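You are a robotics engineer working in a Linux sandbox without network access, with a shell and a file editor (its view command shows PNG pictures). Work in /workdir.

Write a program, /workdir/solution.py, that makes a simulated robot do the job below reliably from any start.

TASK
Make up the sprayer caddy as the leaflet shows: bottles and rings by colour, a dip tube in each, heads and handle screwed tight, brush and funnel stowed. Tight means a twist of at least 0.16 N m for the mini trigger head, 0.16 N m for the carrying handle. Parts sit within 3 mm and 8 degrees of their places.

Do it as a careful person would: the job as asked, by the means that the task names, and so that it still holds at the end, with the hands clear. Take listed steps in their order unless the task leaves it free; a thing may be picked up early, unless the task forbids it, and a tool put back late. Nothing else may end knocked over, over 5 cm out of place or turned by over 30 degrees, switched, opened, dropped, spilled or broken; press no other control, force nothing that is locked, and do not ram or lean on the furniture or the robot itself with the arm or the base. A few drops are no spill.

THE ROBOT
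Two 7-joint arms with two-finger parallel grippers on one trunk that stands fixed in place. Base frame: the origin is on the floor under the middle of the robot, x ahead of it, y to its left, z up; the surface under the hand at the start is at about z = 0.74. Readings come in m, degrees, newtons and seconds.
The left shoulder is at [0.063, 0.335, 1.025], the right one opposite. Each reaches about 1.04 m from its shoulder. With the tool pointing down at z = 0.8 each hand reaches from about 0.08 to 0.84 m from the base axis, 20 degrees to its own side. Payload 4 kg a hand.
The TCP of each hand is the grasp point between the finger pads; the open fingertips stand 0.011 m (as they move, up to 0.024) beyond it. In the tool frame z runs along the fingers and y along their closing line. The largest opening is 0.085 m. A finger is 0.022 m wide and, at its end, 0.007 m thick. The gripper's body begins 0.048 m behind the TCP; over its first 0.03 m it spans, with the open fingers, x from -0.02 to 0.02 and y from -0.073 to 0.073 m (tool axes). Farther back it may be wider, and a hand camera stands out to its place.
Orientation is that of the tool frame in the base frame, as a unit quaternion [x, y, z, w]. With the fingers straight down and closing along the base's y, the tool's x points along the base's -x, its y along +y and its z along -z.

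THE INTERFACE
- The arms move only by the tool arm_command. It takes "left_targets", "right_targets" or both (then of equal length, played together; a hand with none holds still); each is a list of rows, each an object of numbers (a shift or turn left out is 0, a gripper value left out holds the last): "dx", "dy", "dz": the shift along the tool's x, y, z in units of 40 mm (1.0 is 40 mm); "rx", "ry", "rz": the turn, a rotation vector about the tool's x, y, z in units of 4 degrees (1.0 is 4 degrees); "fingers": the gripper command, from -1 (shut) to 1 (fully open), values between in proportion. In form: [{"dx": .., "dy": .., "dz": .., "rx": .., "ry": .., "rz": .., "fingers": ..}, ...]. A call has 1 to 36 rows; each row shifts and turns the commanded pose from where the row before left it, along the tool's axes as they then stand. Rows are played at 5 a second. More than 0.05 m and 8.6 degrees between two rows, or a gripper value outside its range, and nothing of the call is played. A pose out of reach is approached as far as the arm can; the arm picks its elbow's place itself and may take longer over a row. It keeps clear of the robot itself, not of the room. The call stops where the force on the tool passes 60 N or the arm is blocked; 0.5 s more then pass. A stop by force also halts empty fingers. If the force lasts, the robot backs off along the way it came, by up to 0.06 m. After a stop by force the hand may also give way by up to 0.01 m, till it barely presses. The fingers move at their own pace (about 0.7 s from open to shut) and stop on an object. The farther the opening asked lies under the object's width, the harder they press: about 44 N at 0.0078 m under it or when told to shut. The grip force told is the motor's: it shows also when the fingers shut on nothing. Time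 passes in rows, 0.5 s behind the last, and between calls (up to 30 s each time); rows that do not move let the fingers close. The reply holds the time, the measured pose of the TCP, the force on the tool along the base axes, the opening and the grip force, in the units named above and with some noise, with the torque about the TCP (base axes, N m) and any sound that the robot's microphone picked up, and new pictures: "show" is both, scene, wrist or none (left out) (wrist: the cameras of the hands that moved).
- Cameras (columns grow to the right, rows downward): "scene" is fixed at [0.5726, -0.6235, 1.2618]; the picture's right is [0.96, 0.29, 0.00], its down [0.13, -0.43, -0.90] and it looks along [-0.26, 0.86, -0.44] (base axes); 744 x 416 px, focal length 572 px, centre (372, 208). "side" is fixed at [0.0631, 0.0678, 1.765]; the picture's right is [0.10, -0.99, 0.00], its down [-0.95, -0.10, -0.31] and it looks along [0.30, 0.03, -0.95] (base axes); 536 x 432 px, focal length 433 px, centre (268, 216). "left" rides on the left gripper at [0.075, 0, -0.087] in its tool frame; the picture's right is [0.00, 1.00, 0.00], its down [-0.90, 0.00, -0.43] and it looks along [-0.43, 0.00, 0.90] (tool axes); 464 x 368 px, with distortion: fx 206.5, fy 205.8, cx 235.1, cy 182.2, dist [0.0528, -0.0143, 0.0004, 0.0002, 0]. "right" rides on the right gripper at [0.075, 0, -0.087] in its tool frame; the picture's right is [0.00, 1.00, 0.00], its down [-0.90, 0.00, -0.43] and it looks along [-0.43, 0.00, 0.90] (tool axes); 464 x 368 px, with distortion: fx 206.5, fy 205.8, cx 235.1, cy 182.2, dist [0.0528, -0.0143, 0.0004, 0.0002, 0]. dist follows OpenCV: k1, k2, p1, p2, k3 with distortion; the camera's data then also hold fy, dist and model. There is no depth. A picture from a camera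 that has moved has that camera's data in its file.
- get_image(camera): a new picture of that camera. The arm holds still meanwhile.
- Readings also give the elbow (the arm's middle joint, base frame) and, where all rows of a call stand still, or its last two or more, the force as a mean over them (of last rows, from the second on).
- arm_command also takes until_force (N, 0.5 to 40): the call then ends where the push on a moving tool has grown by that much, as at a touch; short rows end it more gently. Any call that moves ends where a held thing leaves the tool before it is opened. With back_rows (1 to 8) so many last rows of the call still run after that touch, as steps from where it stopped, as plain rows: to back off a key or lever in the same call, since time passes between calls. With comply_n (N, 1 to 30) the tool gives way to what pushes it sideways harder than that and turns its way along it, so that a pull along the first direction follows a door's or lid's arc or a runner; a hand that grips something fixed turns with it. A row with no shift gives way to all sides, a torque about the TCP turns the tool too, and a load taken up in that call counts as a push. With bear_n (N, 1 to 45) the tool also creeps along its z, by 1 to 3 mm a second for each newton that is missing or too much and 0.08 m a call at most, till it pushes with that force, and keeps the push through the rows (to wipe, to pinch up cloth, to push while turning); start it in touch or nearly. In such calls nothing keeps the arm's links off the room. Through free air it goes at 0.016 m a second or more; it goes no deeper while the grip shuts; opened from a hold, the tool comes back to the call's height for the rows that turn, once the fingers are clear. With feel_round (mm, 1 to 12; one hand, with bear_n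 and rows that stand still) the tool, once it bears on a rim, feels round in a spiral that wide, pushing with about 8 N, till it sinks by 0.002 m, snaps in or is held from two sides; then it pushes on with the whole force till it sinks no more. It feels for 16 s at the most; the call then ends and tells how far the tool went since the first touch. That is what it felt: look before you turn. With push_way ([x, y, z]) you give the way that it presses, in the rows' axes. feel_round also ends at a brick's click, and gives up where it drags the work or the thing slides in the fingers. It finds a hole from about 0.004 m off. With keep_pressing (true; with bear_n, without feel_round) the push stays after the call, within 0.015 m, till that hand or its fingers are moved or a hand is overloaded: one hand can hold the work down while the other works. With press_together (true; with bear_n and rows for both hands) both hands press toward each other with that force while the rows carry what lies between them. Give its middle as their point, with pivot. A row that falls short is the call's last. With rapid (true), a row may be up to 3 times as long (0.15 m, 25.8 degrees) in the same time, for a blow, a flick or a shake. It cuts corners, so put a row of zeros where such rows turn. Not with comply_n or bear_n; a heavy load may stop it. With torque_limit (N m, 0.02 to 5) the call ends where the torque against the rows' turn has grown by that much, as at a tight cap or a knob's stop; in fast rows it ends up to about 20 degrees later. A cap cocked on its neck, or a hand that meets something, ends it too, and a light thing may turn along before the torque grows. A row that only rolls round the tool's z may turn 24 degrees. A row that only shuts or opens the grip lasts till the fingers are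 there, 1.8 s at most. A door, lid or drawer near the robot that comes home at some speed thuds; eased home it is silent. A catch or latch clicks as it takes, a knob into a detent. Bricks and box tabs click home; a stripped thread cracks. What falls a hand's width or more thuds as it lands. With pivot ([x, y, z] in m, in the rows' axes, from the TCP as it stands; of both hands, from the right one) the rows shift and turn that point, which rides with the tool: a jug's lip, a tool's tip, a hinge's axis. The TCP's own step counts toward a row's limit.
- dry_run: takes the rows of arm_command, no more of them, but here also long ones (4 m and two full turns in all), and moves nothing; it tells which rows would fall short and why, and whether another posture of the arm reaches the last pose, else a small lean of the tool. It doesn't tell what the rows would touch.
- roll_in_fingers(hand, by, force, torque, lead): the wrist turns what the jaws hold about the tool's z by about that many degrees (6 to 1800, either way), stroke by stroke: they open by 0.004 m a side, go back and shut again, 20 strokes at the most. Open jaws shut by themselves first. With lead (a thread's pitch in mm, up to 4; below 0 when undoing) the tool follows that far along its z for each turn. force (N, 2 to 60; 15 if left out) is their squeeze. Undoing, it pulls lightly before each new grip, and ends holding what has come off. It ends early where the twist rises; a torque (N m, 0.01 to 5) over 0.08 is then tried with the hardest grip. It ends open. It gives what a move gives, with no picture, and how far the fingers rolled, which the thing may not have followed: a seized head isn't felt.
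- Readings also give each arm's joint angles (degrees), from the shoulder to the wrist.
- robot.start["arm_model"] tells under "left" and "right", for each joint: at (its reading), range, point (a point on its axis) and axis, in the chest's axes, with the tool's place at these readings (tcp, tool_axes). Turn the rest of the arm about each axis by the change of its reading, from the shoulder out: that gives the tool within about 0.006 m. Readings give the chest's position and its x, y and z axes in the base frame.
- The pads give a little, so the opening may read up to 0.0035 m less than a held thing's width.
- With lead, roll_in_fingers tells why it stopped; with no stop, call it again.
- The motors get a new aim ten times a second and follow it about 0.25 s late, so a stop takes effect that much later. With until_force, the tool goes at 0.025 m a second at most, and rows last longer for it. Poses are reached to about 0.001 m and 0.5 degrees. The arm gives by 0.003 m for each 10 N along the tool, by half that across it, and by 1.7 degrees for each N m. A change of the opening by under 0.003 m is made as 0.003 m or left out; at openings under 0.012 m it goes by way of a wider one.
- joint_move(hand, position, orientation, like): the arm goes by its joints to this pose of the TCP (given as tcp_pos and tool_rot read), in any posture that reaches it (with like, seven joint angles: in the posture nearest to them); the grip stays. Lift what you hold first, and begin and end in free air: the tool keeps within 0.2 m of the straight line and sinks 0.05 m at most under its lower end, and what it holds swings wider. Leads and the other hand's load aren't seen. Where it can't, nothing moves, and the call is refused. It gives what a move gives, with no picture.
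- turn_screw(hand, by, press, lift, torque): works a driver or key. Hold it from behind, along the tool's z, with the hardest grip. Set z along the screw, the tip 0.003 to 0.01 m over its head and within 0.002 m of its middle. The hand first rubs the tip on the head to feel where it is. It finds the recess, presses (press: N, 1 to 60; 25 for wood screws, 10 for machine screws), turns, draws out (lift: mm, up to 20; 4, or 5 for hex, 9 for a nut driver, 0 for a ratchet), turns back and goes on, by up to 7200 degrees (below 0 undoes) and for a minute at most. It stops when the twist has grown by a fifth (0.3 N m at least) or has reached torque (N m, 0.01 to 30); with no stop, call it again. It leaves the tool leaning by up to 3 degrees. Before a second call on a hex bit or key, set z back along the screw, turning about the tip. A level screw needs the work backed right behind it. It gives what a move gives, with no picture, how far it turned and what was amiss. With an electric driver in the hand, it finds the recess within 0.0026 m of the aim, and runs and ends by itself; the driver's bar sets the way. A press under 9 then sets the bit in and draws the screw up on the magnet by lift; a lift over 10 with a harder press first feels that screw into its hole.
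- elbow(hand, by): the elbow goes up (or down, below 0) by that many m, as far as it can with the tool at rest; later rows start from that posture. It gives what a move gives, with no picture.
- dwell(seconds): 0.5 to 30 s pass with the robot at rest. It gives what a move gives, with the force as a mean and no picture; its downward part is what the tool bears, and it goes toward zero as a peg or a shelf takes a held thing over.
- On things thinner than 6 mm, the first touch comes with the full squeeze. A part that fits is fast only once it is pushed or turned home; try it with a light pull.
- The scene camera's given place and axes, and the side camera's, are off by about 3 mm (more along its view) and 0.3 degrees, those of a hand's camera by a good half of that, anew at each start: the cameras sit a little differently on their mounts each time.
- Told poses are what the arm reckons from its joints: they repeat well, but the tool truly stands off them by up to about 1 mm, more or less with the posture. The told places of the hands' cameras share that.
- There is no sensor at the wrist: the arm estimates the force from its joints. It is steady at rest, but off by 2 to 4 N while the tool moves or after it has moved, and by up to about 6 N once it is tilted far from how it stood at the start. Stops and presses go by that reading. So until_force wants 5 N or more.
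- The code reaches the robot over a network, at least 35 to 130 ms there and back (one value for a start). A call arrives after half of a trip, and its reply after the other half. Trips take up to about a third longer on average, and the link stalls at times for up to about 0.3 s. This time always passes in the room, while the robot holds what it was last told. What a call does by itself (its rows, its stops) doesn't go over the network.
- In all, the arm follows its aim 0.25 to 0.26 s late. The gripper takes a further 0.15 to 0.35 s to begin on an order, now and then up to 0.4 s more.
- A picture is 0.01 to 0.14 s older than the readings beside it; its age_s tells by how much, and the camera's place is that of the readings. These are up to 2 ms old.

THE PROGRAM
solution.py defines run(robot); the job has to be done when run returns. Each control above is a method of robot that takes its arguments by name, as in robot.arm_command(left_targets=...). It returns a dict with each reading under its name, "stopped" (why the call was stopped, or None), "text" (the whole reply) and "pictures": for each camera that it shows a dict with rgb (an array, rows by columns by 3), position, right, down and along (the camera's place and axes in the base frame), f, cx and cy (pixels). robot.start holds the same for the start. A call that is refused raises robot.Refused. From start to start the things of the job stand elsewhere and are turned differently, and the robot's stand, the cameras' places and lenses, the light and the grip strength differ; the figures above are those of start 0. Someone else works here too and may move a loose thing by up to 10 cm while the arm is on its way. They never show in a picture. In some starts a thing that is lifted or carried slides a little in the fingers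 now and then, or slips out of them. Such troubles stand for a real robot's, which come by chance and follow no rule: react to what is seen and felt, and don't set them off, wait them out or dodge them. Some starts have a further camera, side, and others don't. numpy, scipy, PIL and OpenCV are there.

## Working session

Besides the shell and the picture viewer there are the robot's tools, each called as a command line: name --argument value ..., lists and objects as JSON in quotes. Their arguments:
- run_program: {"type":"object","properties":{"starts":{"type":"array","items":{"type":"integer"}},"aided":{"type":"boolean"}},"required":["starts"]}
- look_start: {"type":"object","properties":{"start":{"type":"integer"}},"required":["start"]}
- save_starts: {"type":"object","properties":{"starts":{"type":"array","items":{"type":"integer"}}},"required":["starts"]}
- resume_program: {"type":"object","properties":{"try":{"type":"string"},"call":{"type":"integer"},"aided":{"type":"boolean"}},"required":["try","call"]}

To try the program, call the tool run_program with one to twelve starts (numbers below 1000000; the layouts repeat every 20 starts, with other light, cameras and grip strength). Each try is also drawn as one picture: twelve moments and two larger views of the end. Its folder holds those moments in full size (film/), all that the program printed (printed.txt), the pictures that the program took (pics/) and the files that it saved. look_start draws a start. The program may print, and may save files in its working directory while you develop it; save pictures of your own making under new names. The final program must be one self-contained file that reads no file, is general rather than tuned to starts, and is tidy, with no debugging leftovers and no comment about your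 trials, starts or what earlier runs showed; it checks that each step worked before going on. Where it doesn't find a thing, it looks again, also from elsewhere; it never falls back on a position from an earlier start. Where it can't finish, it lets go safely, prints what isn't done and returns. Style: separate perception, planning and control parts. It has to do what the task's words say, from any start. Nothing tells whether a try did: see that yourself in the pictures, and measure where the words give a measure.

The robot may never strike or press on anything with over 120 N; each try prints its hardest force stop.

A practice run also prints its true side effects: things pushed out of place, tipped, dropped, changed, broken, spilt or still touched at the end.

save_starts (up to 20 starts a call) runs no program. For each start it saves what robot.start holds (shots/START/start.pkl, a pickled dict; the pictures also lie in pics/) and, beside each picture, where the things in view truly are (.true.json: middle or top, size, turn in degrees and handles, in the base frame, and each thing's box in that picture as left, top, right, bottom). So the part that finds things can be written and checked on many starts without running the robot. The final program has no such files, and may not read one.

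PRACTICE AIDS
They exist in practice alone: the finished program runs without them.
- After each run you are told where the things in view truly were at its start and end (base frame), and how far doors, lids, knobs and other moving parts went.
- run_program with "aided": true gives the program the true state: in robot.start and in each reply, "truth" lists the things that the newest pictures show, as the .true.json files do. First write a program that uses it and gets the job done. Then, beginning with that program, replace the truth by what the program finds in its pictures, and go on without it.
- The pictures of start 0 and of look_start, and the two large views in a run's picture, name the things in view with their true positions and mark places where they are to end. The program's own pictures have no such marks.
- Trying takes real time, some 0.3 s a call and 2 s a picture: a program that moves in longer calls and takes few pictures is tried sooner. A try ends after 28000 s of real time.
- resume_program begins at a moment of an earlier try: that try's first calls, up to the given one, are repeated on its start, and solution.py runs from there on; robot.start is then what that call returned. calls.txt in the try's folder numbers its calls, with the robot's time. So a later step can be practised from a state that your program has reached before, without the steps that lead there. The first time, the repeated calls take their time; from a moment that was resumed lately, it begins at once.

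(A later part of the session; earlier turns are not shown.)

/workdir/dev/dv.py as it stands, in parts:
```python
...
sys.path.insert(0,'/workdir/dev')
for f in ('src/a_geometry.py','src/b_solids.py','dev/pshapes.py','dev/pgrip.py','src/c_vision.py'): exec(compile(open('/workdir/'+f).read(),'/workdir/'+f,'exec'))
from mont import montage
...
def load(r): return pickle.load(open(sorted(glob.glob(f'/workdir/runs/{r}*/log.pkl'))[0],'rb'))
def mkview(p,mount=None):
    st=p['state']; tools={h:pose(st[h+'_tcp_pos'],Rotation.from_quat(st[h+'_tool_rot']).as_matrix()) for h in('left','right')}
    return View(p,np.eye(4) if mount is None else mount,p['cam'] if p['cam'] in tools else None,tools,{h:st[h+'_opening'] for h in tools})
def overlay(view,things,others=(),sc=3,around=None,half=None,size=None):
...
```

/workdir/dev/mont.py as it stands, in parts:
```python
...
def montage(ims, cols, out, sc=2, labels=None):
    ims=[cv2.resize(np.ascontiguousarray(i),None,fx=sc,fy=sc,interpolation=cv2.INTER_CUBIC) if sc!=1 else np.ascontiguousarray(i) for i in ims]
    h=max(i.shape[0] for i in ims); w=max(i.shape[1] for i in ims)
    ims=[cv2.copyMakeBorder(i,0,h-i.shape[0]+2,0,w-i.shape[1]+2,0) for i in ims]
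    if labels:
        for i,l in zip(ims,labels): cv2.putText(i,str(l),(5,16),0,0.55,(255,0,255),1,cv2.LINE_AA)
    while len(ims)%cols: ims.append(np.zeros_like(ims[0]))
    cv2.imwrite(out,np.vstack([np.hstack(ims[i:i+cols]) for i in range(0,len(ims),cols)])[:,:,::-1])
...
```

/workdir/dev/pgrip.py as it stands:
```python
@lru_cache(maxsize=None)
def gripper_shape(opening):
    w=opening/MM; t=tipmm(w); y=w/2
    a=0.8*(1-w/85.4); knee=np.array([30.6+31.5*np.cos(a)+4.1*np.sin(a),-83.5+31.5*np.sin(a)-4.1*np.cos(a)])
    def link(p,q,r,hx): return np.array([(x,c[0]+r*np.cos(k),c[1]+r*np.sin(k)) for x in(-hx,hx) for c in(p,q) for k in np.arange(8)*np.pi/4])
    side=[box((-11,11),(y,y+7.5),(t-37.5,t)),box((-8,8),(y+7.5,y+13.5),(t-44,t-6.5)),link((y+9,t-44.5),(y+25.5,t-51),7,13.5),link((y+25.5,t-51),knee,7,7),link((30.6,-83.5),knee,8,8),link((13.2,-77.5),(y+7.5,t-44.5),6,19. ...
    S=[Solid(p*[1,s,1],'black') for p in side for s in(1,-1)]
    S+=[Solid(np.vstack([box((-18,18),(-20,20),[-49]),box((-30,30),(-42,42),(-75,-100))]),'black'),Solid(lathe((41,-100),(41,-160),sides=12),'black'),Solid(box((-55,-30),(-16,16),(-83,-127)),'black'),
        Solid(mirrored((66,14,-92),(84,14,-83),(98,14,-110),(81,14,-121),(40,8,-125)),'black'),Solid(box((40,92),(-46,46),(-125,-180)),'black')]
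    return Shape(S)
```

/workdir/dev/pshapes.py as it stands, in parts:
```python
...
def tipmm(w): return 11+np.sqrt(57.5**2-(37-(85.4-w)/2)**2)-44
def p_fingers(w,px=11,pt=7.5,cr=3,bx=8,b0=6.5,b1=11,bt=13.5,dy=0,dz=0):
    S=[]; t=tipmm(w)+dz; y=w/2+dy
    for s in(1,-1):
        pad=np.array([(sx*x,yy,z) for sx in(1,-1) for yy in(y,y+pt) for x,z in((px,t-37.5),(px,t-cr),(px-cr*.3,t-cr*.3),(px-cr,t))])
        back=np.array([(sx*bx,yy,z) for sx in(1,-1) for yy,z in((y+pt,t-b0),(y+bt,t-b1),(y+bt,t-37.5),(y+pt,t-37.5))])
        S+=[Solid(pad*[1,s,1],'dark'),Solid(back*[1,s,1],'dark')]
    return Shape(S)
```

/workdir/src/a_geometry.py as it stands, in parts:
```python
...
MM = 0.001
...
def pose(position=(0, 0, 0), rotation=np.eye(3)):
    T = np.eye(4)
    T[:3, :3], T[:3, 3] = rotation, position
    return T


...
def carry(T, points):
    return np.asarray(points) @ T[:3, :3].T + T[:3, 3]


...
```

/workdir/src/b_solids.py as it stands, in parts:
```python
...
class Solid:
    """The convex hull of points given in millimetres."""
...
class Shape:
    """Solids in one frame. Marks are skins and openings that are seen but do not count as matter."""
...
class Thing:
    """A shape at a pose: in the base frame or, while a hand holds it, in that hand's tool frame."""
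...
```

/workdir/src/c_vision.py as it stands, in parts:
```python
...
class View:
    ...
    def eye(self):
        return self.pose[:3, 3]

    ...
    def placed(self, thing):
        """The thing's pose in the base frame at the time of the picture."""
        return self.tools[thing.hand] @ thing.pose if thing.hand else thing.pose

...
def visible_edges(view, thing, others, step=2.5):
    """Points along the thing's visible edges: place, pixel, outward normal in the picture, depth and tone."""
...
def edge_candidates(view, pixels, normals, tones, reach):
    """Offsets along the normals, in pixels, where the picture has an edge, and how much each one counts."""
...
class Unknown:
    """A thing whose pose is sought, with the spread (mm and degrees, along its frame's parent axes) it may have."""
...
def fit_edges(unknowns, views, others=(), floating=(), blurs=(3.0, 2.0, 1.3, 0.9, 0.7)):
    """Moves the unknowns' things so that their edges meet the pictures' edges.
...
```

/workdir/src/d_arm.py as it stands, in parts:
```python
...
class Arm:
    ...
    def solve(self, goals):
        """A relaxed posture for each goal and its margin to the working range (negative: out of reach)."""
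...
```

View /workdir/v/m.png

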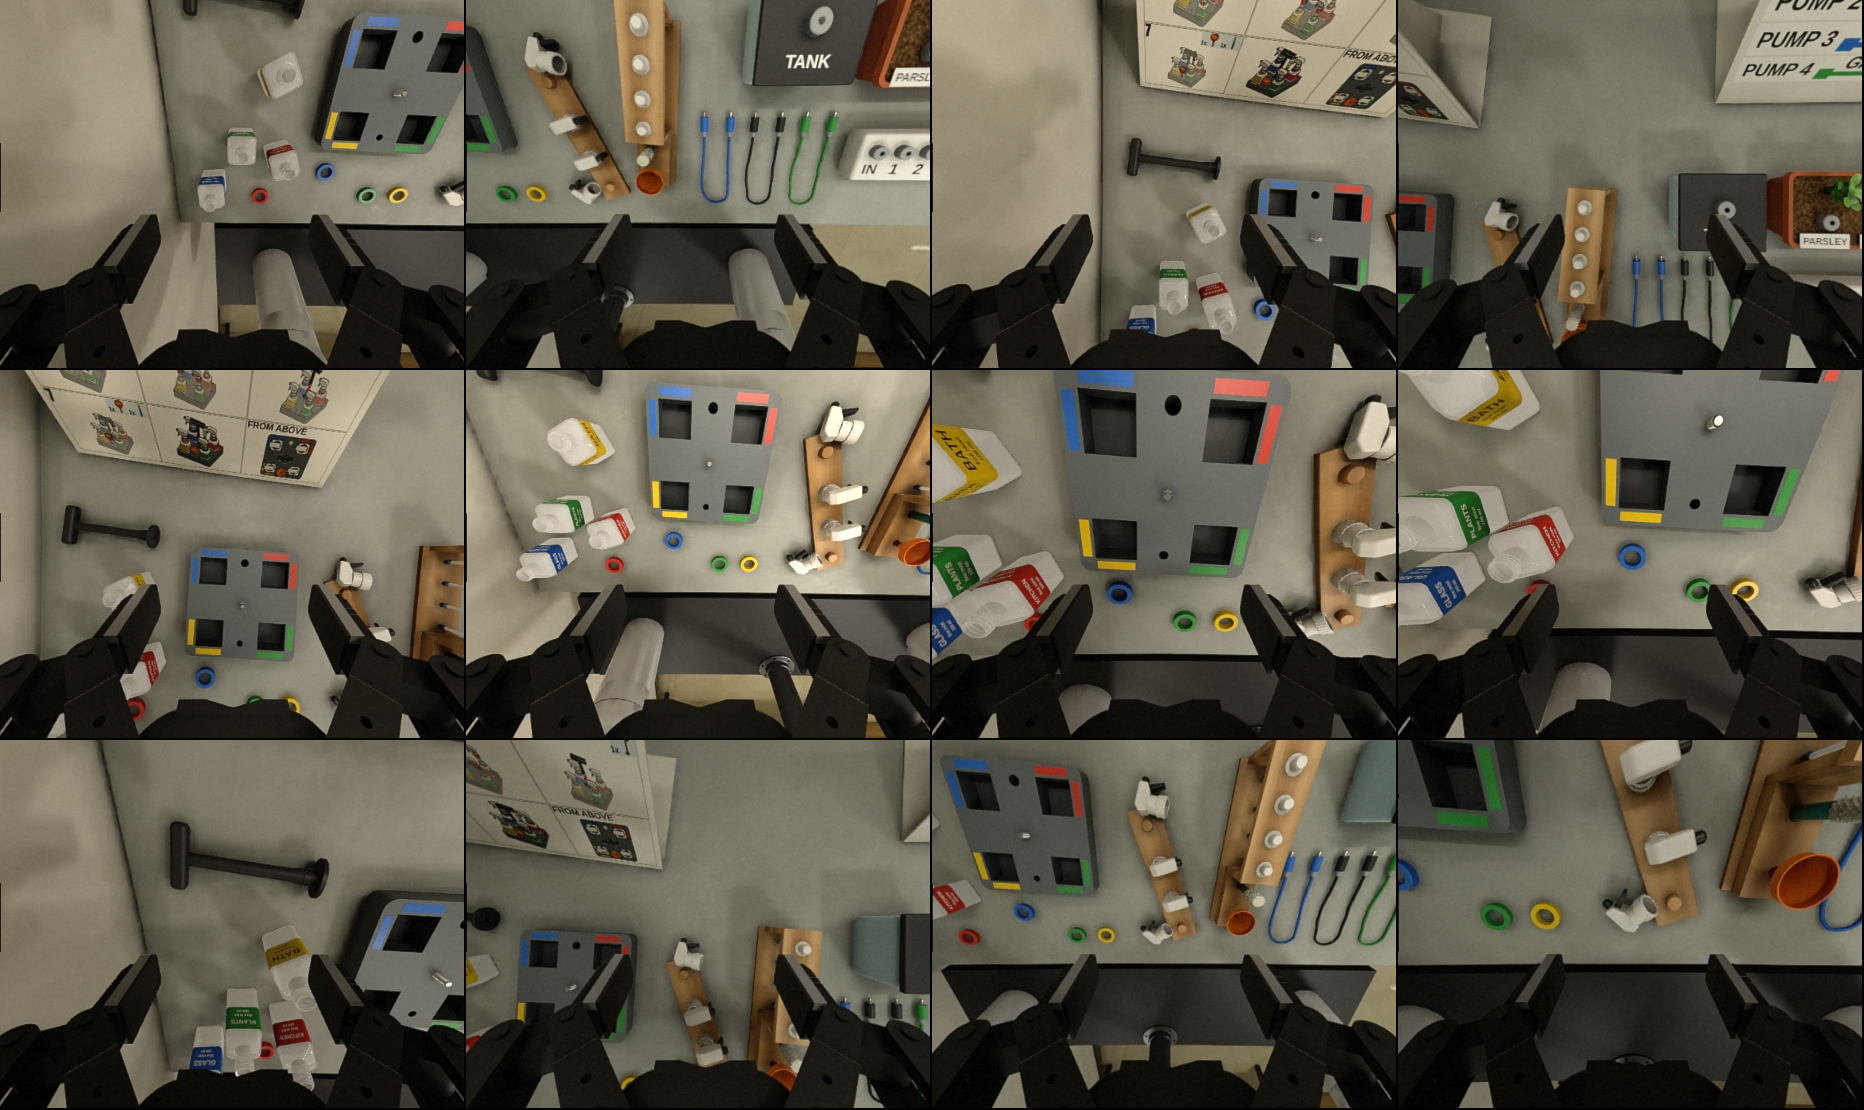

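run_program --starts '[10,11,12,13,14,15,16,17,18,19]' --aided true

```text
start 10: the program ran to its end; ended at 52 s after 44 calls; force stops 0; side effects: none; picture: runs/017_start10/film.png
truly, at the start (base frame, m): sprayer caddy middle [0.575, 0.1, 0.765], turned -90.0 degrees; blue square bottle middle [0.533, 0.426, 0.79], turned 89.0 degrees; blue neck ring middle [0.405, 0.066, 0.744], turned -57.0 degrees; dip tube middle [0.602, -0.188, 0.799], turned 90.0 degrees; red square bottle middle [0.446, 0.296, 0.79], turned 98.0 degrees; red neck ring middle [0.492, 0.366, 0.744], turned 179.0 degrees; dip tube middle [0.566, -0.188, 0.799], turned 90.0 degrees; yellow square bottle middle [0.594, 0.258, 0.79], turned -165.0 degrees; yellow neck ring middle [0.36, 0.13, 0.744], turned 27.0 degrees; dip tube middle [0.53, -0.187, 0.799], turned 90.0 degrees; green square bottle middle [0.605, 0.386, 0.79], turned 159.0 degrees; green neck ring middle [0.53, 0.266, 0.744], turned -19.0 degrees; dip tube middle [0.494, -0.187, 0.799], turned 90.0 degrees; neck brush middle [0.454, -0.187, 0.798], turned 90.0 degrees; mini funnel middle [0.404, -0.186, 0.78], turned 90.0 degrees; mini trigger head middle [0.638, -0.091, 0.764], turned -28.0 degrees
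truly, at the end (base frame, m): sprayer caddy middle [0.575, 0.1, 0.765], turned -90.0 degrees; blue square bottle middle [0.533, 0.426, 0.79], turned 89.0 degrees; blue neck ring middle [0.405, 0.066, 0.744], turned -57.0 degrees; dip tube middle [0.602, -0.188, 0.799], turned 90.0 degrees; red square bottle middle [0.446, 0.296, 0.79], turned 98.0 degrees; red neck ring middle [0.492, 0.366, 0.744], turned 179.0 degrees; dip tube middle [0.566, -0.188, 0.799], turned 90.0 degrees; yellow square bottle middle [0.594, 0.258, 0.79], turned -165.0 degrees; yellow neck ring middle [0.36, 0.13, 0.744], turned 27.0 degrees; dip tube middle [0.53, -0.187, 0.799], turned 90.0 degrees; green square bottle middle [0.605, 0.386, 0.79], turned 159.0 degrees; green neck ring middle [0.53, 0.266, 0.744], turned -19.0 degrees; dip tube middle [0.494, -0.187, 0.799], turned 90.0 degrees; neck brush middle [0.454, -0.187, 0.798], turned 90.0 degrees; mini funnel middle [0.404, -0.186, 0.78], turned 90.0 degrees; mini trigger head middle [0.638, -0.091, 0.764], turned -28.0 degrees

start 11: the program ran to its end; ended at 49 s after 44 calls; force stops 0; side effects: none; picture: runs/017_start11/film.png
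truly, at the start (base frame, m): sprayer caddy middle [0.568, 0.109, 0.765], turned -89.0 degrees; blue square bottle middle [0.445, 0.375, 0.79], turned 66.0 degrees; blue neck ring middle [0.398, 0.111, 0.744], turned -164.0 degrees; dip tube middle [0.622, -0.191, 0.799], turned 86.0 degrees; red square bottle middle [0.516, 0.332, 0.79], turned 23.0 degrees; red neck ring middle [0.378, 0.253, 0.744], turned -151.0 degrees; dip tube middle [0.586, -0.189, 0.799], turned 86.0 degrees; yellow square bottle middle [0.681, 0.249, 0.79], turned -38.0 degrees; yellow neck ring middle [0.365, 0.002, 0.744], turned -165.0 degrees; dip tube middle [0.55, -0.187, 0.799], turned 86.0 degrees; green square bottle middle [0.586, 0.271, 0.79], turned 15.0 degrees; green neck ring middle [0.51, 0.265, 0.744], turned 123.0 degrees; dip tube middle [0.514, -0.184, 0.799], turned 86.0 degrees; neck brush middle [0.474, -0.182, 0.798], turned 86.0 degrees; mini funnel middle [0.403, -0.217, 0.772], turned 4.0 degrees; mini trigger head middle [0.663, -0.046, 0.752], turned -89.0 degrees
truly, at the end (base frame, m): sprayer caddy middle [0.568, 0.109, 0.765], turned -89.0 degrees; blue square bottle middle [0.445, 0.375, 0.79], turned 66.0 degrees; blue neck ring middle [0.398, 0.111, 0.744], turned -164.0 degrees; dip tube middle [0.622, -0.191, 0.799], turned 86.0 degrees; red square bottle middle [0.516, 0.332, 0.79], turned 23.0 degrees; red neck ring middle [0.378, 0.253, 0.744], turned -151.0 degrees; dip tube middle [0.586, -0.189, 0.799], turned 86.0 degrees; yellow square bottle middle [0.681, 0.249, 0.79], turned -38.0 degrees; yellow neck ring middle [0.365, 0.002, 0.744], turned -165.0 degrees; dip tube middle [0.55, -0.187, 0.799], turned 86.0 degrees; green square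 bottle middle [0.586, 0.271, 0.79], turned 15.0 degrees; green neck ring middle [0.51, 0.265, 0.744], turned 123.0 degrees; dip tube middle [0.514, -0.184, 0.799], turned 86.0 degrees; neck brush middle [0.474, -0.182, 0.798], turned 86.0 degrees; mini funnel middle [0.403, -0.217, 0.772], turned 4.0 degrees; mini trigger head middle [0.663, -0.046, 0.752], turned -89.0 degrees

start 12: the program ran to its end; ended at 51 s after 44 calls; force stops 0; side effects: none; picture: runs/017_start12/film.png
truly, at the start (base frame, m): sprayer caddy middle [0.502, 0.089, 0.765], turned -96.0 degrees; blue square bottle middle [0.324, 0.333, 0.79], turned 4.0 degrees; blue neck ring middle [0.317, 0.118, 0.744], turned 150.0 degrees; dip tube middle [0.508, -0.202, 0.799], turned 93.0 degrees; red square bottle middle [0.381, 0.262, 0.79], turned 79.0 degrees; red neck ring middle [0.328, 0.182, 0.744], turned -3.0 degrees; dip tube middle [0.472, -0.204, 0.799], turned 93.0 degrees; yellow square bottle middle [0.487, 0.237, 0.79], turned -59.0 degrees; yellow neck ring middle [0.327, 0.039, 0.744], turned -138.0 degrees; dip tube middle [0.436, -0.205, 0.799], turned 93.0 degrees; green square bottle middle [0.433, 0.41, 0.79], turned 150.0 degrees; green neck ring middle [0.238, 0.037, 0.744], turned 60.0 degrees; dip tube middle [0.401, -0.207, 0.799], turned 93.0 degrees; neck brush middle [0.361, -0.209, 0.798], turned 93.0 degrees; mini funnel middle [0.311, -0.212, 0.78], turned 93.0 degrees; mini trigger head middle [0.579, -0.046, 0.752], turned 77.0 degrees
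truly, at the end (base frame, m): sprayer caddy middle [0.502, 0.089, 0.765], turned -96.0 degrees; blue square bottle middle [0.324, 0.333, 0.79], turned 4.0 degrees; blue neck ring middle [0.317, 0.118, 0.744], turned 150.0 degrees; dip tube middle [0.508, -0.202, 0.799], turned 93.0 degrees; red square bottle middle [0.381, 0.262, 0.79], turned 79.0 degrees; red neck ring middle [0.328, 0.182, 0.744], turned -3.0 degrees; dip tube middle [0.472, -0.204, 0.799], turned 93.0 degrees; yellow square bottle middle [0.487, 0.237, 0.79], turned -59.0 degrees; yellow neck ring middle [0.327, 0.039, 0.744], turned -138.0 degrees; dip tube middle [0.436, -0.205, 0.799], turned 93.0 degrees; green square bottle middle [0.433, 0.41, 0.79], turned 150.0 degrees; green neck ring middle [0.238, 0.037, 0.744], turned 60.0 degrees; dip tube middle [0.401, -0.207, 0.799], turned 93.0 degrees; neck brush middle [0.361, -0.209, 0.798], turned 93.0 degrees; mini funnel middle [0.311, -0.212, 0.78], turned 93.0 degrees; mini trigger head middle [0.579, -0.046, 0.752], turned 77.0 degrees

start 13: the program ran to its end; ended at 53 s after 44 calls; force stops 0; side effects: none; picture: runs/017_start13/film.png
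truly, at the start (base frame, m): sprayer caddy middle [0.533, 0.06, 0.765], turned 92.0 degrees; blue square bottle middle [0.4, 0.348, 0.79], turned 137.0 degrees; blue neck ring middle [0.306, 0.071, 0.744], turned 58.0 degrees; dip tube middle [0.56, -0.195, 0.799], turned 90.0 degrees; red square bottle middle [0.394, 0.24, 0.79], turned 115.0 degrees; red neck ring middle [0.298, 0.31, 0.744], turned -118.0 degrees; dip tube middle [0.524, -0.195, 0.799], turned 90.0 degrees; yellow square bottle middle [0.489, 0.199, 0.79], turned -91.0 degrees; yellow neck ring middle [0.395, 0.083, 0.744], turned -158.0 degrees; dip tube middle [0.488, -0.195, 0.799], turned 90.0 degrees; green square bottle middle [0.474, 0.345, 0.79], turned -84.0 degrees; green neck ring middle [0.275, 0.2, 0.744], turned -100.0 degrees; dip tube middle [0.452, -0.195, 0.799], turned 90.0 degrees; neck brush middle [0.412, -0.195, 0.798], turned 90.0 degrees; mini funnel middle [0.362, -0.195, 0.78], turned 90.0 degrees; mini trigger head middle [0.632, -0.151, 0.752], turned 175.0 degrees
truly, at the end (base frame, m): sprayer caddy middle [0.533, 0.06, 0.765], turned 92.0 degrees; blue square bottle middle [0.4, 0.348, 0.79], turned 137.0 degrees; blue neck ring middle [0.306, 0.071, 0.744], turned 58.0 degrees; dip tube middle [0.56, -0.195, 0.799], turned 90.0 degrees; red square bottle middle [0.394, 0.24, 0.79], turned 115.0 degrees; red neck ring middle [0.298, 0.31, 0.744], turned -118.0 degrees; dip tube middle [0.524, -0.195, 0.799], turned 90.0 degrees; yellow square bottle middle [0.489, 0.199, 0.79], turned -91.0 degrees; yellow neck ring middle [0.395, 0.083, 0.744], turned -158.0 degrees; dip tube middle [0.488, -0.195, 0.799], turned 90.0 degrees; green square bottle middle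 [0.474, 0.345, 0.79], turned -84.0 degrees; green neck ring middle [0.275, 0.2, 0.744], turned -100.0 degrees; dip tube middle [0.452, -0.195, 0.799], turned 90.0 degrees; neck brush middle [0.412, -0.195, 0.798], turned 90.0 degrees; mini funnel middle [0.362, -0.195, 0.78], turned 90.0 degrees; mini trigger head middle [0.632, -0.151, 0.752], turned 175.0 degrees

start 14: the program ran to its end; ended at 51 s after 44 calls; force stops 0; side effects: none; picture: runs/017_start14/film.png
truly, at the start (base frame, m): sprayer caddy middle [0.552, 0.109, 0.765], turned -85.0 degrees; blue square bottle middle [0.442, 0.415, 0.79], turned -118.0 degrees; blue neck ring middle [0.397, 0.144, 0.744], turned 82.0 degrees; dip tube middle [0.571, -0.215, 0.799], turned 89.0 degrees; red square bottle middle [0.402, 0.232, 0.79], turned 61.0 degrees; red neck ring middle [0.31, 0.273, 0.744], turned 119.0 degrees; dip tube middle [0.535, -0.214, 0.799], turned 89.0 degrees; yellow square bottle middle [0.508, 0.253, 0.79], turned 168.0 degrees; yellow neck ring middle [0.368, 0.0, 0.744], turned 84.0 degrees; dip tube middle [0.499, -0.213, 0.799], turned 89.0 degrees; green square bottle middle [0.592, 0.351, 0.79], turned 54.0 degrees; green neck ring middle [0.313, 0.137, 0.744], turned -112.0 degrees; dip tube middle [0.463, -0.213, 0.799], turned 89.0 degrees; neck brush middle [0.423, -0.212, 0.798], turned 89.0 degrees; mini funnel middle [0.384, -0.151, 0.772], turned -152.0 degrees; mini trigger head middle [0.676, -0.067, 0.752], turned -77.0 degrees
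truly, at the end (base frame, m): sprayer caddy middle [0.552, 0.109, 0.765], turned -85.0 degrees; blue square bottle middle [0.442, 0.415, 0.79], turned -118.0 degrees; blue neck ring middle [0.397, 0.144, 0.744], turned 82.0 degrees; dip tube middle [0.571, -0.215, 0.799], turned 89.0 degrees; red square bottle middle [0.402, 0.232, 0.79], turned 61.0 degrees; red neck ring middle [0.31, 0.273, 0.744], turned 119.0 degrees; dip tube middle [0.535, -0.214, 0.799], turned 89.0 degrees; yellow square bottle middle [0.508, 0.253, 0.79], turned 168.0 degrees; yellow neck ring middle [0.368, 0.0, 0.744], turned 84.0 degrees; dip tube middle [0.499, -0.213, 0.799], turned 89.0 degrees; green square bottle middle [0.592, 0.351, 0.79], turned 54.0 degrees; green neck ring middle [0.313, 0.137, 0.744], turned -112.0 degrees; dip tube middle [0.463, -0.213, 0.799], turned 89.0 degrees; neck brush middle [0.423, -0.212, 0.798], turned 89.0 degrees; mini funnel middle [0.384, -0.151, 0.772], turned -152.0 degrees; mini trigger head middle [0.676, -0.067, 0.752], turned -77.0 degrees

start 15: the program ran to its end; ended at 53 s after 44 calls; force stops 0; side effects: none; picture: runs/017_start15/film.png
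truly, at the start (base frame, m): sprayer caddy middle [0.475, 0.1, 0.765], turned -90.0 degrees; blue square bottle middle [0.388, 0.392, 0.79], turned -172.0 degrees; blue neck ring middle [0.27, 0.116, 0.744], turned 90.0 degrees; dip tube middle [0.626, -0.211, 0.799], turned 89.0 degrees; red square bottle middle [0.349, 0.25, 0.79], turned 94.0 degrees; red neck ring middle [0.302, 0.185, 0.744], turned -52.0 degrees; dip tube middle [0.59, -0.211, 0.799], turned 89.0 degrees; yellow square bottle middle [0.538, 0.265, 0.79], turned 121.0 degrees; yellow neck ring middle [0.288, 0.006, 0.744], turned -161.0 degrees; dip tube middle [0.554, -0.21, 0.799], turned 89.0 degrees; green square bottle middle [0.462, 0.319, 0.79], turned 98.0 degrees; green neck ring middle [0.29, 0.318, 0.744], turned -65.0 degrees; dip tube middle [0.518, -0.21, 0.799], turned 89.0 degrees; neck brush middle [0.478, -0.209, 0.798], turned 89.0 degrees; mini funnel middle [0.428, -0.209, 0.78], turned 89.0 degrees; mini trigger head middle [0.595, -0.065, 0.752], turned -170.0 degrees
truly, at the end (base frame, m): sprayer caddy middle [0.475, 0.1, 0.765], turned -90.0 degrees; blue square bottle middle [0.388, 0.392, 0.79], turned -172.0 degrees; blue neck ring middle [0.27, 0.116, 0.744], turned 90.0 degrees; dip tube middle [0.626, -0.211, 0.799], turned 89.0 degrees; red square bottle middle [0.349, 0.25, 0.79], turned 94.0 degrees; red neck ring middle [0.302, 0.185, 0.744], turned -52.0 degrees; dip tube middle [0.59, -0.211, 0.799], turned 89.0 degrees; yellow square bottle middle [0.538, 0.265, 0.79], turned 121.0 degrees; yellow neck ring middle [0.288, 0.006, 0.744], turned -161.0 degrees; dip tube middle [0.554, -0.21, 0.799], turned 89.0 degrees; green square bottle middle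 [0.462, 0.319, 0.79], turned 98.0 degrees; green neck ring middle [0.29, 0.318, 0.744], turned -65.0 degrees; dip tube middle [0.518, -0.21, 0.799], turned 89.0 degrees; neck brush middle [0.478, -0.209, 0.798], turned 89.0 degrees; mini funnel middle [0.428, -0.209, 0.78], turned 89.0 degrees; mini trigger head middle [0.595, -0.065, 0.752], turned -170.0 degrees

start 16: the program ran to its end; ended at 51 s after 44 calls; force stops 0; side effects: none; picture: runs/017_start16/film.png
truly, at the start (base frame, m): sprayer caddy middle [0.564, 0.218, 0.765], turned -74.0 degrees; blue square bottle middle [0.358, 0.49, 0.79], turned 89.0 degrees; blue neck ring middle [0.389, 0.203, 0.744], turned 154.0 degrees; dip tube middle [0.652, -0.102, 0.799], turned 89.0 degrees; red square bottle middle [0.434, 0.498, 0.79], turned 3.0 degrees; red neck ring middle [0.333, 0.385, 0.744], turned 64.0 degrees; dip tube middle [0.616, -0.101, 0.799], turned 89.0 degrees; yellow square bottle middle [0.488, 0.393, 0.79], turned 20.0 degrees; yellow neck ring middle [0.398, 0.131, 0.744], turned 170.0 degrees; dip tube middle [0.58, -0.1, 0.799], turned 89.0 degrees; green square bottle middle [0.572, 0.414, 0.79], turned 29.0 degrees; green neck ring middle [0.32, 0.269, 0.744], turned 137.0 degrees; dip tube middle [0.545, -0.099, 0.799], turned 89.0 degrees; neck brush middle [0.505, -0.098, 0.798], turned 89.0 degrees; mini funnel middle [0.455, -0.097, 0.78], turned 89.0 degrees; mini trigger head middle [0.656, 0.024, 0.752], turned -62.0 degrees
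truly, at the end (base frame, m): sprayer caddy middle [0.564, 0.218, 0.765], turned -74.0 degrees; blue square bottle middle [0.358, 0.49, 0.79], turned 89.0 degrees; blue neck ring middle [0.389, 0.203, 0.744], turned 154.0 degrees; dip tube middle [0.652, -0.102, 0.799], turned 89.0 degrees; red square bottle middle [0.434, 0.498, 0.79], turned 3.0 degrees; red neck ring middle [0.333, 0.385, 0.744], turned 64.0 degrees; dip tube middle [0.616, -0.101, 0.799], turned 89.0 degrees; yellow square bottle middle [0.488, 0.393, 0.79], turned 20.0 degrees; yellow neck ring middle [0.398, 0.131, 0.744], turned 170.0 degrees; dip tube middle [0.58, -0.1, 0.799], turned 89.0 degrees; green square bottle middle [0.572, 0.414, 0.79], turned 29.0 degrees; green neck ring middle [0.32, 0.269, 0.744], turned 137.0 degrees; dip tube middle [0.545, -0.099, 0.799], turned 89.0 degrees; neck brush middle [0.505, -0.098, 0.798], turned 89.0 degrees; mini funnel middle [0.455, -0.097, 0.78], turned 89.0 degrees; mini trigger head middle [0.656, 0.024, 0.752], turned -62.0 degrees

start 17: the program ran to its end; ended at 52 s after 44 calls; force stops 0; side effects: none; picture: runs/017_start17/film.png
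truly, at the start (base frame, m): sprayer caddy middle [0.593, 0.102, 0.765], turned -93.0 degrees; blue square bottle middle [0.446, 0.276, 0.79], turned 31.0 degrees; blue neck ring middle [0.403, 0.107, 0.744], turned 141.0 degrees; dip tube middle [0.659, -0.192, 0.799], turned 87.0 degrees; red square bottle middle [0.527, 0.255, 0.79], turned 32.0 degrees; red neck ring middle [0.416, 0.356, 0.744], turned -164.0 degrees; dip tube middle [0.624, -0.19, 0.799], turned 87.0 degrees; yellow square bottle middle [0.625, 0.246, 0.79], turned -160.0 degrees; yellow neck ring middle [0.37, 0.027, 0.744], turned 130.0 degrees; dip tube middle [0.588, -0.189, 0.799], turned 87.0 degrees; green square bottle middle [0.7, 0.31, 0.79], turned 19.0 degrees; green neck ring middle [0.442, 0.201, 0.744], turned -51.0 degrees; dip tube middle [0.552, -0.187, 0.799], turned 87.0 degrees; neck brush middle [0.512, -0.185, 0.798], turned 87.0 degrees; mini funnel middle [0.462, -0.182, 0.78], turned 87.0 degrees; mini trigger head middle [0.712, -0.099, 0.752], turned -96.0 degrees
truly, at the end (base frame, m): sprayer caddy middle [0.593, 0.102, 0.765], turned -93.0 degrees; blue square bottle middle [0.446, 0.276, 0.79], turned 31.0 degrees; blue neck ring middle [0.403, 0.107, 0.744], turned 141.0 degrees; dip tube middle [0.659, -0.192, 0.799], turned 87.0 degrees; red square bottle middle [0.527, 0.255, 0.79], turned 32.0 degrees; red neck ring middle [0.416, 0.356, 0.744], turned -164.0 degrees; dip tube middle [0.624, -0.19, 0.799], turned 87.0 degrees; yellow square bottle middle [0.625, 0.246, 0.79], turned -160.0 degrees; yellow neck ring middle [0.37, 0.027, 0.744], turned 130.0 degrees; dip tube middle [0.588, -0.189, 0.799], turned 87.0 degrees; green square bottle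 middle [0.7, 0.31, 0.79], turned 19.0 degrees; green neck ring middle [0.442, 0.201, 0.744], turned -51.0 degrees; dip tube middle [0.552, -0.187, 0.799], turned 87.0 degrees; neck brush middle [0.512, -0.185, 0.798], turned 87.0 degrees; mini funnel middle [0.462, -0.182, 0.78], turned 87.0 degrees; mini trigger head middle [0.712, -0.099, 0.752], turned -96.0 degrees

start 18: the program ran to its end; ended at 54 s after 44 calls; force stops 0; side effects: none; picture: runs/017_start18/film.png
truly, at the start (base frame, m): sprayer caddy middle [0.516, 0.123, 0.765], turned -87.0 degrees; blue square bottle middle [0.341, 0.342, 0.79], turned 18.0 degrees; blue neck ring middle [0.354, 0.091, 0.744], turned 114.0 degrees; dip tube middle [0.562, -0.196, 0.799], turned 93.0 degrees; red square bottle middle [0.365, 0.273, 0.79], turned -85.0 degrees; red neck ring middle [0.277, 0.26, 0.744], turned 92.0 degrees; dip tube middle [0.526, -0.198, 0.799], turned 93.0 degrees; yellow square bottle middle [0.561, 0.273, 0.79], turned -79.0 degrees; yellow neck ring middle [0.279, 0.092, 0.744], turned 36.0 degrees; dip tube middle [0.49, -0.2, 0.799], turned 93.0 degrees; green square bottle middle [0.486, 0.29, 0.79], turned 16.0 degrees; green neck ring middle [0.33, 0.173, 0.744], turned 82.0 degrees; dip tube middle [0.454, -0.201, 0.799], turned 93.0 degrees; neck brush middle [0.414, -0.203, 0.798], turned 93.0 degrees; mini funnel middle [0.364, -0.206, 0.78], turned 93.0 degrees; mini trigger head middle [0.647, -0.114, 0.752], turned -29.0 degrees
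truly, at the end (base frame, m): sprayer caddy middle [0.516, 0.123, 0.765], turned -87.0 degrees; blue square bottle middle [0.341, 0.342, 0.79], turned 18.0 degrees; blue neck ring middle [0.354, 0.091, 0.744], turned 114.0 degrees; dip tube middle [0.562, -0.196, 0.799], turned 93.0 degrees; red square bottle middle [0.365, 0.273, 0.79], turned -85.0 degrees; red neck ring middle [0.277, 0.26, 0.744], turned 92.0 degrees; dip tube middle [0.526, -0.198, 0.799], turned 93.0 degrees; yellow square bottle middle [0.561, 0.273, 0.79], turned -79.0 degrees; yellow neck ring middle [0.279, 0.092, 0.744], turned 36.0 degrees; dip tube middle [0.49, -0.2, 0.799], turned 93.0 degrees; green square bottle middle [0.486, 0.29, 0.79], turned 16.0 degrees; green neck ring middle [0.33, 0.173, 0.744], turned 82.0 degrees; dip tube middle [0.454, -0.201, 0.799], turned 93.0 degrees; neck brush middle [0.414, -0.203, 0.798], turned 93.0 degrees; mini funnel middle [0.364, -0.206, 0.78], turned 93.0 degrees; mini trigger head middle [0.647, -0.114, 0.752], turned -29.0 degrees

start 19: the program ran to its end; ended at 50 s after 44 calls; force stops 0; side effects: none; picture: runs/017_start19/film.png
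truly, at the start (base frame, m): sprayer caddy middle [0.518, 0.192, 0.765], turned -89.0 degrees; blue square bottle middle [0.375, 0.45, 0.79], turned 41.0 degrees; blue neck ring middle [0.344, 0.144, 0.744], turned 23.0 degrees; dip tube middle [0.634, -0.077, 0.799], turned 94.0 degrees; red square bottle middle [0.438, 0.356, 0.79], turned -94.0 degrees; red neck ring middle [0.374, 0.297, 0.744], turned 131.0 degrees; dip tube middle [0.598, -0.08, 0.799], turned 94.0 degrees; yellow square bottle middle [0.611, 0.366, 0.79], turned -72.0 degrees; yellow neck ring middle [0.277, 0.088, 0.744], turned 51.0 degrees; dip tube middle [0.562, -0.082, 0.799], turned 94.0 degrees; green square bottle middle [0.453, 0.434, 0.79], turned 124.0 degrees; green neck ring middle [0.362, 0.215, 0.744], turned 12.0 degrees; dip tube middle [0.526, -0.085, 0.799], turned 94.0 degrees; neck brush middle [0.486, -0.088, 0.798], turned 94.0 degrees; mini funnel middle [0.405, -0.055, 0.753], turned -88.0 degrees; mini trigger head middle [0.67, 0.034, 0.752], turned -82.0 degrees
truly, at the end (base frame, m): sprayer caddy middle [0.518, 0.192, 0.765], turned -89.0 degrees; blue square bottle middle [0.375, 0.45, 0.79], turned 41.0 degrees; blue neck ring middle [0.344, 0.144, 0.744], turned 23.0 degrees; dip tube middle [0.634, -0.077, 0.799], turned 94.0 degrees; red square bottle middle [0.438, 0.356, 0.79], turned -94.0 degrees; red neck ring middle [0.374, 0.297, 0.744], turned 131.0 degrees; dip tube middle [0.598, -0.08, 0.799], turned 94.0 degrees; yellow square bottle middle [0.611, 0.366, 0.79], turned -72.0 degrees; yellow neck ring middle [0.277, 0.088, 0.744], turned 51.0 degrees; dip tube middle [0.562, -0.082, 0.799], turned 94.0 degrees; green square bottle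 middle [0.453, 0.434, 0.79], turned 124.0 degrees; green neck ring middle [0.362, 0.215, 0.744], turned 12.0 degrees; dip tube middle [0.526, -0.085, 0.799], turned 94.0 degrees; neck brush middle [0.486, -0.088, 0.798], turned 94.0 degrees; mini funnel middle [0.405, -0.055, 0.753], turned -88.0 degrees; mini trigger head middle [0.67, 0.034, 0.752], turned -82.0 degrees
```

```bash
cd /workdir/dev; cat > t0.py <<'E'
from dv import *
for r in ('004','005','006','007'):
    L=load(r); print(r,[(i,p['cam'][0],p['tag']) for i,p in enumerate(L)])
E
python t0.py
```

```text
004 [(0, 'l', 'caddy'), (1, 'l', 'caddy'), (2, 'l', 'caddy'), (3, 'l', 'caddy'), (4, 'l', 'caddy'), (5, 'l', 'caddy'), (6, 'l', 'caddy'), (7, 'l', 'caddy'), (8, 'l', 'caddy'), (9, 'l', 'caddy'), (10, 'r', 'caddy'), (11, 'r', 'caddy'), (12, 'r', 'caddy'), (13, 'r', 'caddy'), (14, 'r', 'caddy'), (15, 'r', 'rack'), (16, 'r', 'rack'), (17, 'r', 'rack'), (18, 'r', 'rack'), (19, 'r', 'rack'), (20, 'r', 'rack'), (21, 'r', 'rack'), (22, 'r', 'rack'), (23, 's', ''), (24, 's', '')]
005 [(0, 'r', 'grip0.085 own'), (1, 'l', 'grip0.085 0'), (2, 'l', 'grip0.085 90'), (3, 'l', 'grip0.085 180'), (4, 'r', 'grip0.04 own'), (5, 'l', 'grip0.04 180'), (6, 'r', 'grip0.012 own'), (7, 'l', 'grip0.012 180'), (8, 'r', 'before'), (9, 'r', 'gripped'), (10, 'r', 'head own'), (11, 'l', 'head -60'), (12, 'l', 'head 0'), (13, 'l', 'head 90'), (14, 'l', 'head 180'), (15, 'l', 'head under'), (16, 'r', 'before'), (17, 'r', 'gripped'), (18, 'r', 'tube own'), (19, 'l', 'tube 0'), (20, 'l', 'tube under'), (21, 'r', 'before'), (22, 'r', 'gripped'), (23, 'r', 'brush own'), (24, 'l', 'brush 0'), (25, 'r', 'before'), (26, 'r', 'gripped'), (27, 'r', 'funnel own'), (28, 'l', 'funnel 0'), (29, 'l', 'funnel under'), (30, 'l', 'before'), (31, 'l',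 'gripped'), (32, 'l', 'ring own'), (33, 'r', 'ring 0'), (34, 'r', 'ring 90'), (35, 'r', 'ring under'), (36, 'l', 'before'), (37, 'l', 'gripped'), (38, 'l', 'bottle own'), (39, 'r', 'bottle 0'), (40, 'r', 'bottle 45'), (41, 'r', 'bottle 90'), (42, 'r', 'bottle under')]
006 [(0, 'r', 'lying'), (1, 'r', 'lying'), (2, 'r', 'lying2'), (3, 'r', 'before'), (4, 'r', 'gripped'), (5, 'r', 'head own'), (6, 'l', 'head 0'), (7, 'l', 'head -45'), (8, 'l', 'head -90'), (9, 'l', 'head -135'), (10, 'l', 'head -180'), (11, 'l', 'head under'), (12, 'l', 'before'), (13, 'l', 'gripped'), (14, 'l', 'handle own'), (15, 'r', 'handle 90'), (16, 'r', 'handle 45'), (17, 'r', 'handle under'), (18, 'r', 'handle end')]
007 [(0, 'l', 'before'), (1, 'l', 'gripped'), (2, 'l', 'hover green square'), (3, 'r', 'side'), (4, 'r', 'in'), (5, 'r', 'released'), (6, 'l', 'before'), (7, 'l', 'gripped'), (8, 'l', 'hover green neck'), (9, 'r', 'ring'), (10, 'r', 'in'), (11, 'r', 'released'), (12, 'r', 'before'), (13, 'r', 'gripped'), (14, 'r', 'hover dip tube'), (15, 'l', 'tube'), (16, 'l', 'half'), (17, 'l', 'in'), (18, 'l', 'released'), (19, 'r', 'before'), (20, 'r', 'gripped'), (21, 'l', 'head'), (22, 'r', 'head')]
```

```bash
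cd /workdir/dev; cat > pfit.py <<'E'
from dv import *
import inspect
def defaults(f): return {k:v.default for k,v in inspect.signature(f).parameters.items() if v.default is not inspect._empty}
def pfit(make,P,free,insts,iters=4,blur=(2,1.3,.9),spread=(5,3)):
    """insts: (thing, views, others)"""
    P=dict(P); P0=dict(P)
    for it in range(iters):
        S=make(**P); Ss=[make(**{**P,k:P[k]+0.3}) for k in free]
        H=np.eye(len(free))/3.0**2; g=-np.array([P[k]-P0[k] for k in free])/3.0**2; tot=0;n=0
        for th,views,others in insts:
            th.shape=S; u=Unknown(th,*spread); fit_edges([u],views,others,blurs=blur)
            Js=[];rs=[];ws=[]
            for v in views:
                pts,px,nm,d,tones=visible_edges(v,th,others,step=1.5)
                if len(px)<5: continue
                pl,w=edge_candidates(v,px,nm,tones,4); sig=1.8 if it<iters-2 else 1.1
                o=w*np.exp(-.5*(pl/sig)**2); b=o.argmax(1); r=pl[np.arange(len(b)),b]; w=o.max(1)/(o.max(1)+.1)
                cols=[]
                for alt in [Thing(th.kind,s,th.pose,hand=th.hand) for s in Ss]:
                    _,p2,n2,_,_=visible_edges(v,alt,[],step=1.0)
                    dd,j=cKDTree(np.c_[p2,3*n2]).query(np.c_[px,3*nm]); c=np.sum((p2[j]-px)*n2[j],1)/0.3
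                    c[dd>3.5]=0; cols.append(c)
                _,p2,n2,_,_=visible_edges(v,th,[],step=1.0); dd,j=cKDTree(np.c_[p2,3*n2]).query(np.c_[px,3*nm]); c0=np.sum((p2[j]-px)*n2[j],1)/0.3
                cols=[np.where(c==0,0,c-c0) for c in cols]
                rays=(px-v.middle)/v.focal; pull=np.c_[nm,-np.sum(nm*rays,1)]@v.pose[:3,:3].T*(v.focal[0]/d)[:,None]
                Js.append(np.c_[np.array(cols).T,pull*MM,np.cross(pts-carry(v.placed(th),S.centre),pull)*np.radians(1)]); rs.append(r); ws.append(w)
            if not Js: continue
            J=np.vstack(Js);r=np.concatenate(rs);w=np.concatenate(ws)/3; k=len(free)
            A=(J.T*w)@J; b=(J.T*w)@r; A[k:,k:]+=np.diag(np.r_[np.broadcast_to(spread[0],3),np.broadcast_to(spread[1],3)]**-2.)
            K=np.linalg.solve(A[k:,k:],A[k:,:k]).T; H+=A[:k,:k]-K@A[k:,:k]; g+=b[:k]-K@b[k:]; tot+=u.support*u.seen;n+=u.seen
        dP=np.linalg.solve(H,g)
        for k,x in zip(free,dP): P[k]+=np.clip(x*1.2,-2,2)
        print(it,'support',round(tot/n,3))
    sd=np.sqrt(np.diag(np.linalg.inv(H)))
    print(', '.join(f'{k}={P[k]:.2f}(±{s:.2f})' for k,s in zip(free,sd)))
    S=make(**P)
    for th,views,others in insts: th.shape=S; fit_edges([Unknown(th,*spread)],views,others,blurs=(1.3,.9))
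    return P
E
cat > t0.py <<'E'
from dv import *
L=load('005'); 
ims=[]
for i in (0,4,6,1,5,7):
    im=L[i]['rgb']; im=(255*(im/255.)**0.6).astype(np.uint8)
    ims.append(im[170:368,60:410] if i in(0,4,6) else im[30:228,60:410])
montage(ims,3,'/workdir/v/m.png',1.8)
E
python t0.py
```

```text
(no output)
```

View /workdir/v/m.png

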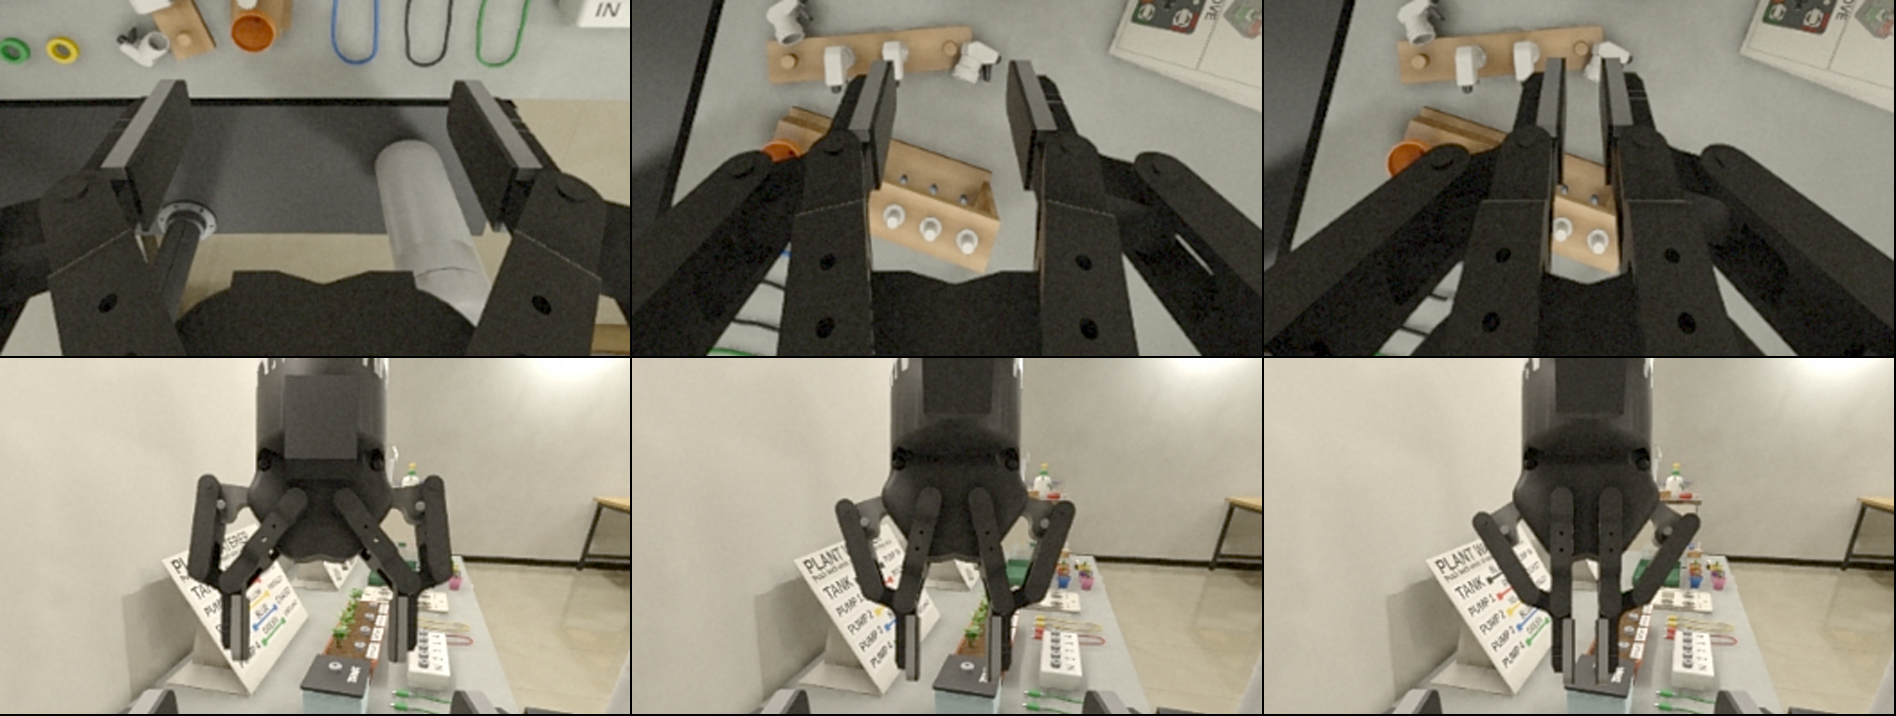

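```bash
cd /workdir/dev; python - <<'E'
s=open('pshapes.py').read()
i=s.index('def p_fingers')
s=s[:i]+'''def p_fingers(w,px=11,pt=7.5,cr=3,bx=8,b0=6.5,b1=11,bt=13.5,dy=0,dz=0,lay=1.3,ln=37.5):
    S=[]; t=tipmm(w)+dz; y=w/2+dy
    for s in(1,-1):
        def pad(y0,y1): return np.array([(sx*x,yy,z) for sx in(1,-1) for yy in(y0,y1) for x,z in((px,t-ln),(px,t-cr),(px-cr*.3,t-cr*.3),(px-cr,t))])
        back=np.array([(sx*bx,yy,z) for sx in(1,-1) for yy,z in((y+pt,t-b0),(y+bt,t-b1),(y+bt,t-ln),(y+pt,t-ln))])
        S+=[Solid(pad(y,y+lay)*[1,s,1],'dark'),Solid(pad(y+lay,y+pt)*[1,s,1]),Solid(back*[1,s,1],'dark')]
    return Shape(S)
'''
open('pshapes.py','w').write(s)
E
sed -i 's#^def load(r).*#def load(r):\n    if isinstance(r,int): r=f"01{6+r//10}_start{r}/"[:-1]; return pickle.load(open(f"/workdir/runs/{r}/log.pkl","rb"))\n    return pickle.load(open(sorted(glob.glob(f"/workdir/runs/{r}*/log.pkl"))[0],"rb"))#' dv.py
cat > t1.py <<'E'
from pfit import *
import pfit as pf
insts=[]
for s in range(20):
    L=load(s)
    for idx in ((3,5),(4,12)):
        V=[mkview(L[i]) for i in idx]; h=V[0].hand
        th=Thing('fingers',p_fingers(85.3),np.eye(4),hand=h)
        fit_edges([Unknown(th,2.0,0.17,pivot=[0.075,0,-0.087])],V,blurs=(4,3,2,1.3))
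        insts.append((th,V,[]))
P=dict(defaults(p_fingers),w=85.3)
P=pfit(p_fingers,P,['px','pt','cr','bx','b0','b1','bt','dy','lay','ln'],insts,spread=(2,0.02))
D=np.array([carry(t.pose,[0,0,0])/MM for t,_,_ in insts]); print(D.mean(0),D.std(0))
ims=[]
for t,V,_ in insts[::7]:
    V[0].rgb=(255*(V[0].rgb/255.)**.6).astype(np.uint8)
    im=overlay(V[0],[t],sc=5); ims+= [im[1000:1450,500:900],im[1000:1450,1450:1850]]
montage(ims[:8],4,'/workdir/v/m.png',1)
E
time python t1.py
```

```text
0 support 0.466
1 support 0.583
2 support 0.599
3 support 0.605
px=11.78(±0.02), pt=5.70(±0.02), cr=5.12(±0.04), bx=8.49(±0.02), b0=7.17(±0.04), b1=11.26(±0.09), bt=12.07(±0.02), dy=1.13(±0.04), lay=0.78(±0.01), ln=37.87(±0.03)
[-1.046 -0.181  2.264] [1.494 1.124 2.63 ]
real	0m9.912s
user	0m9.747s
sys	0m0.320s
```

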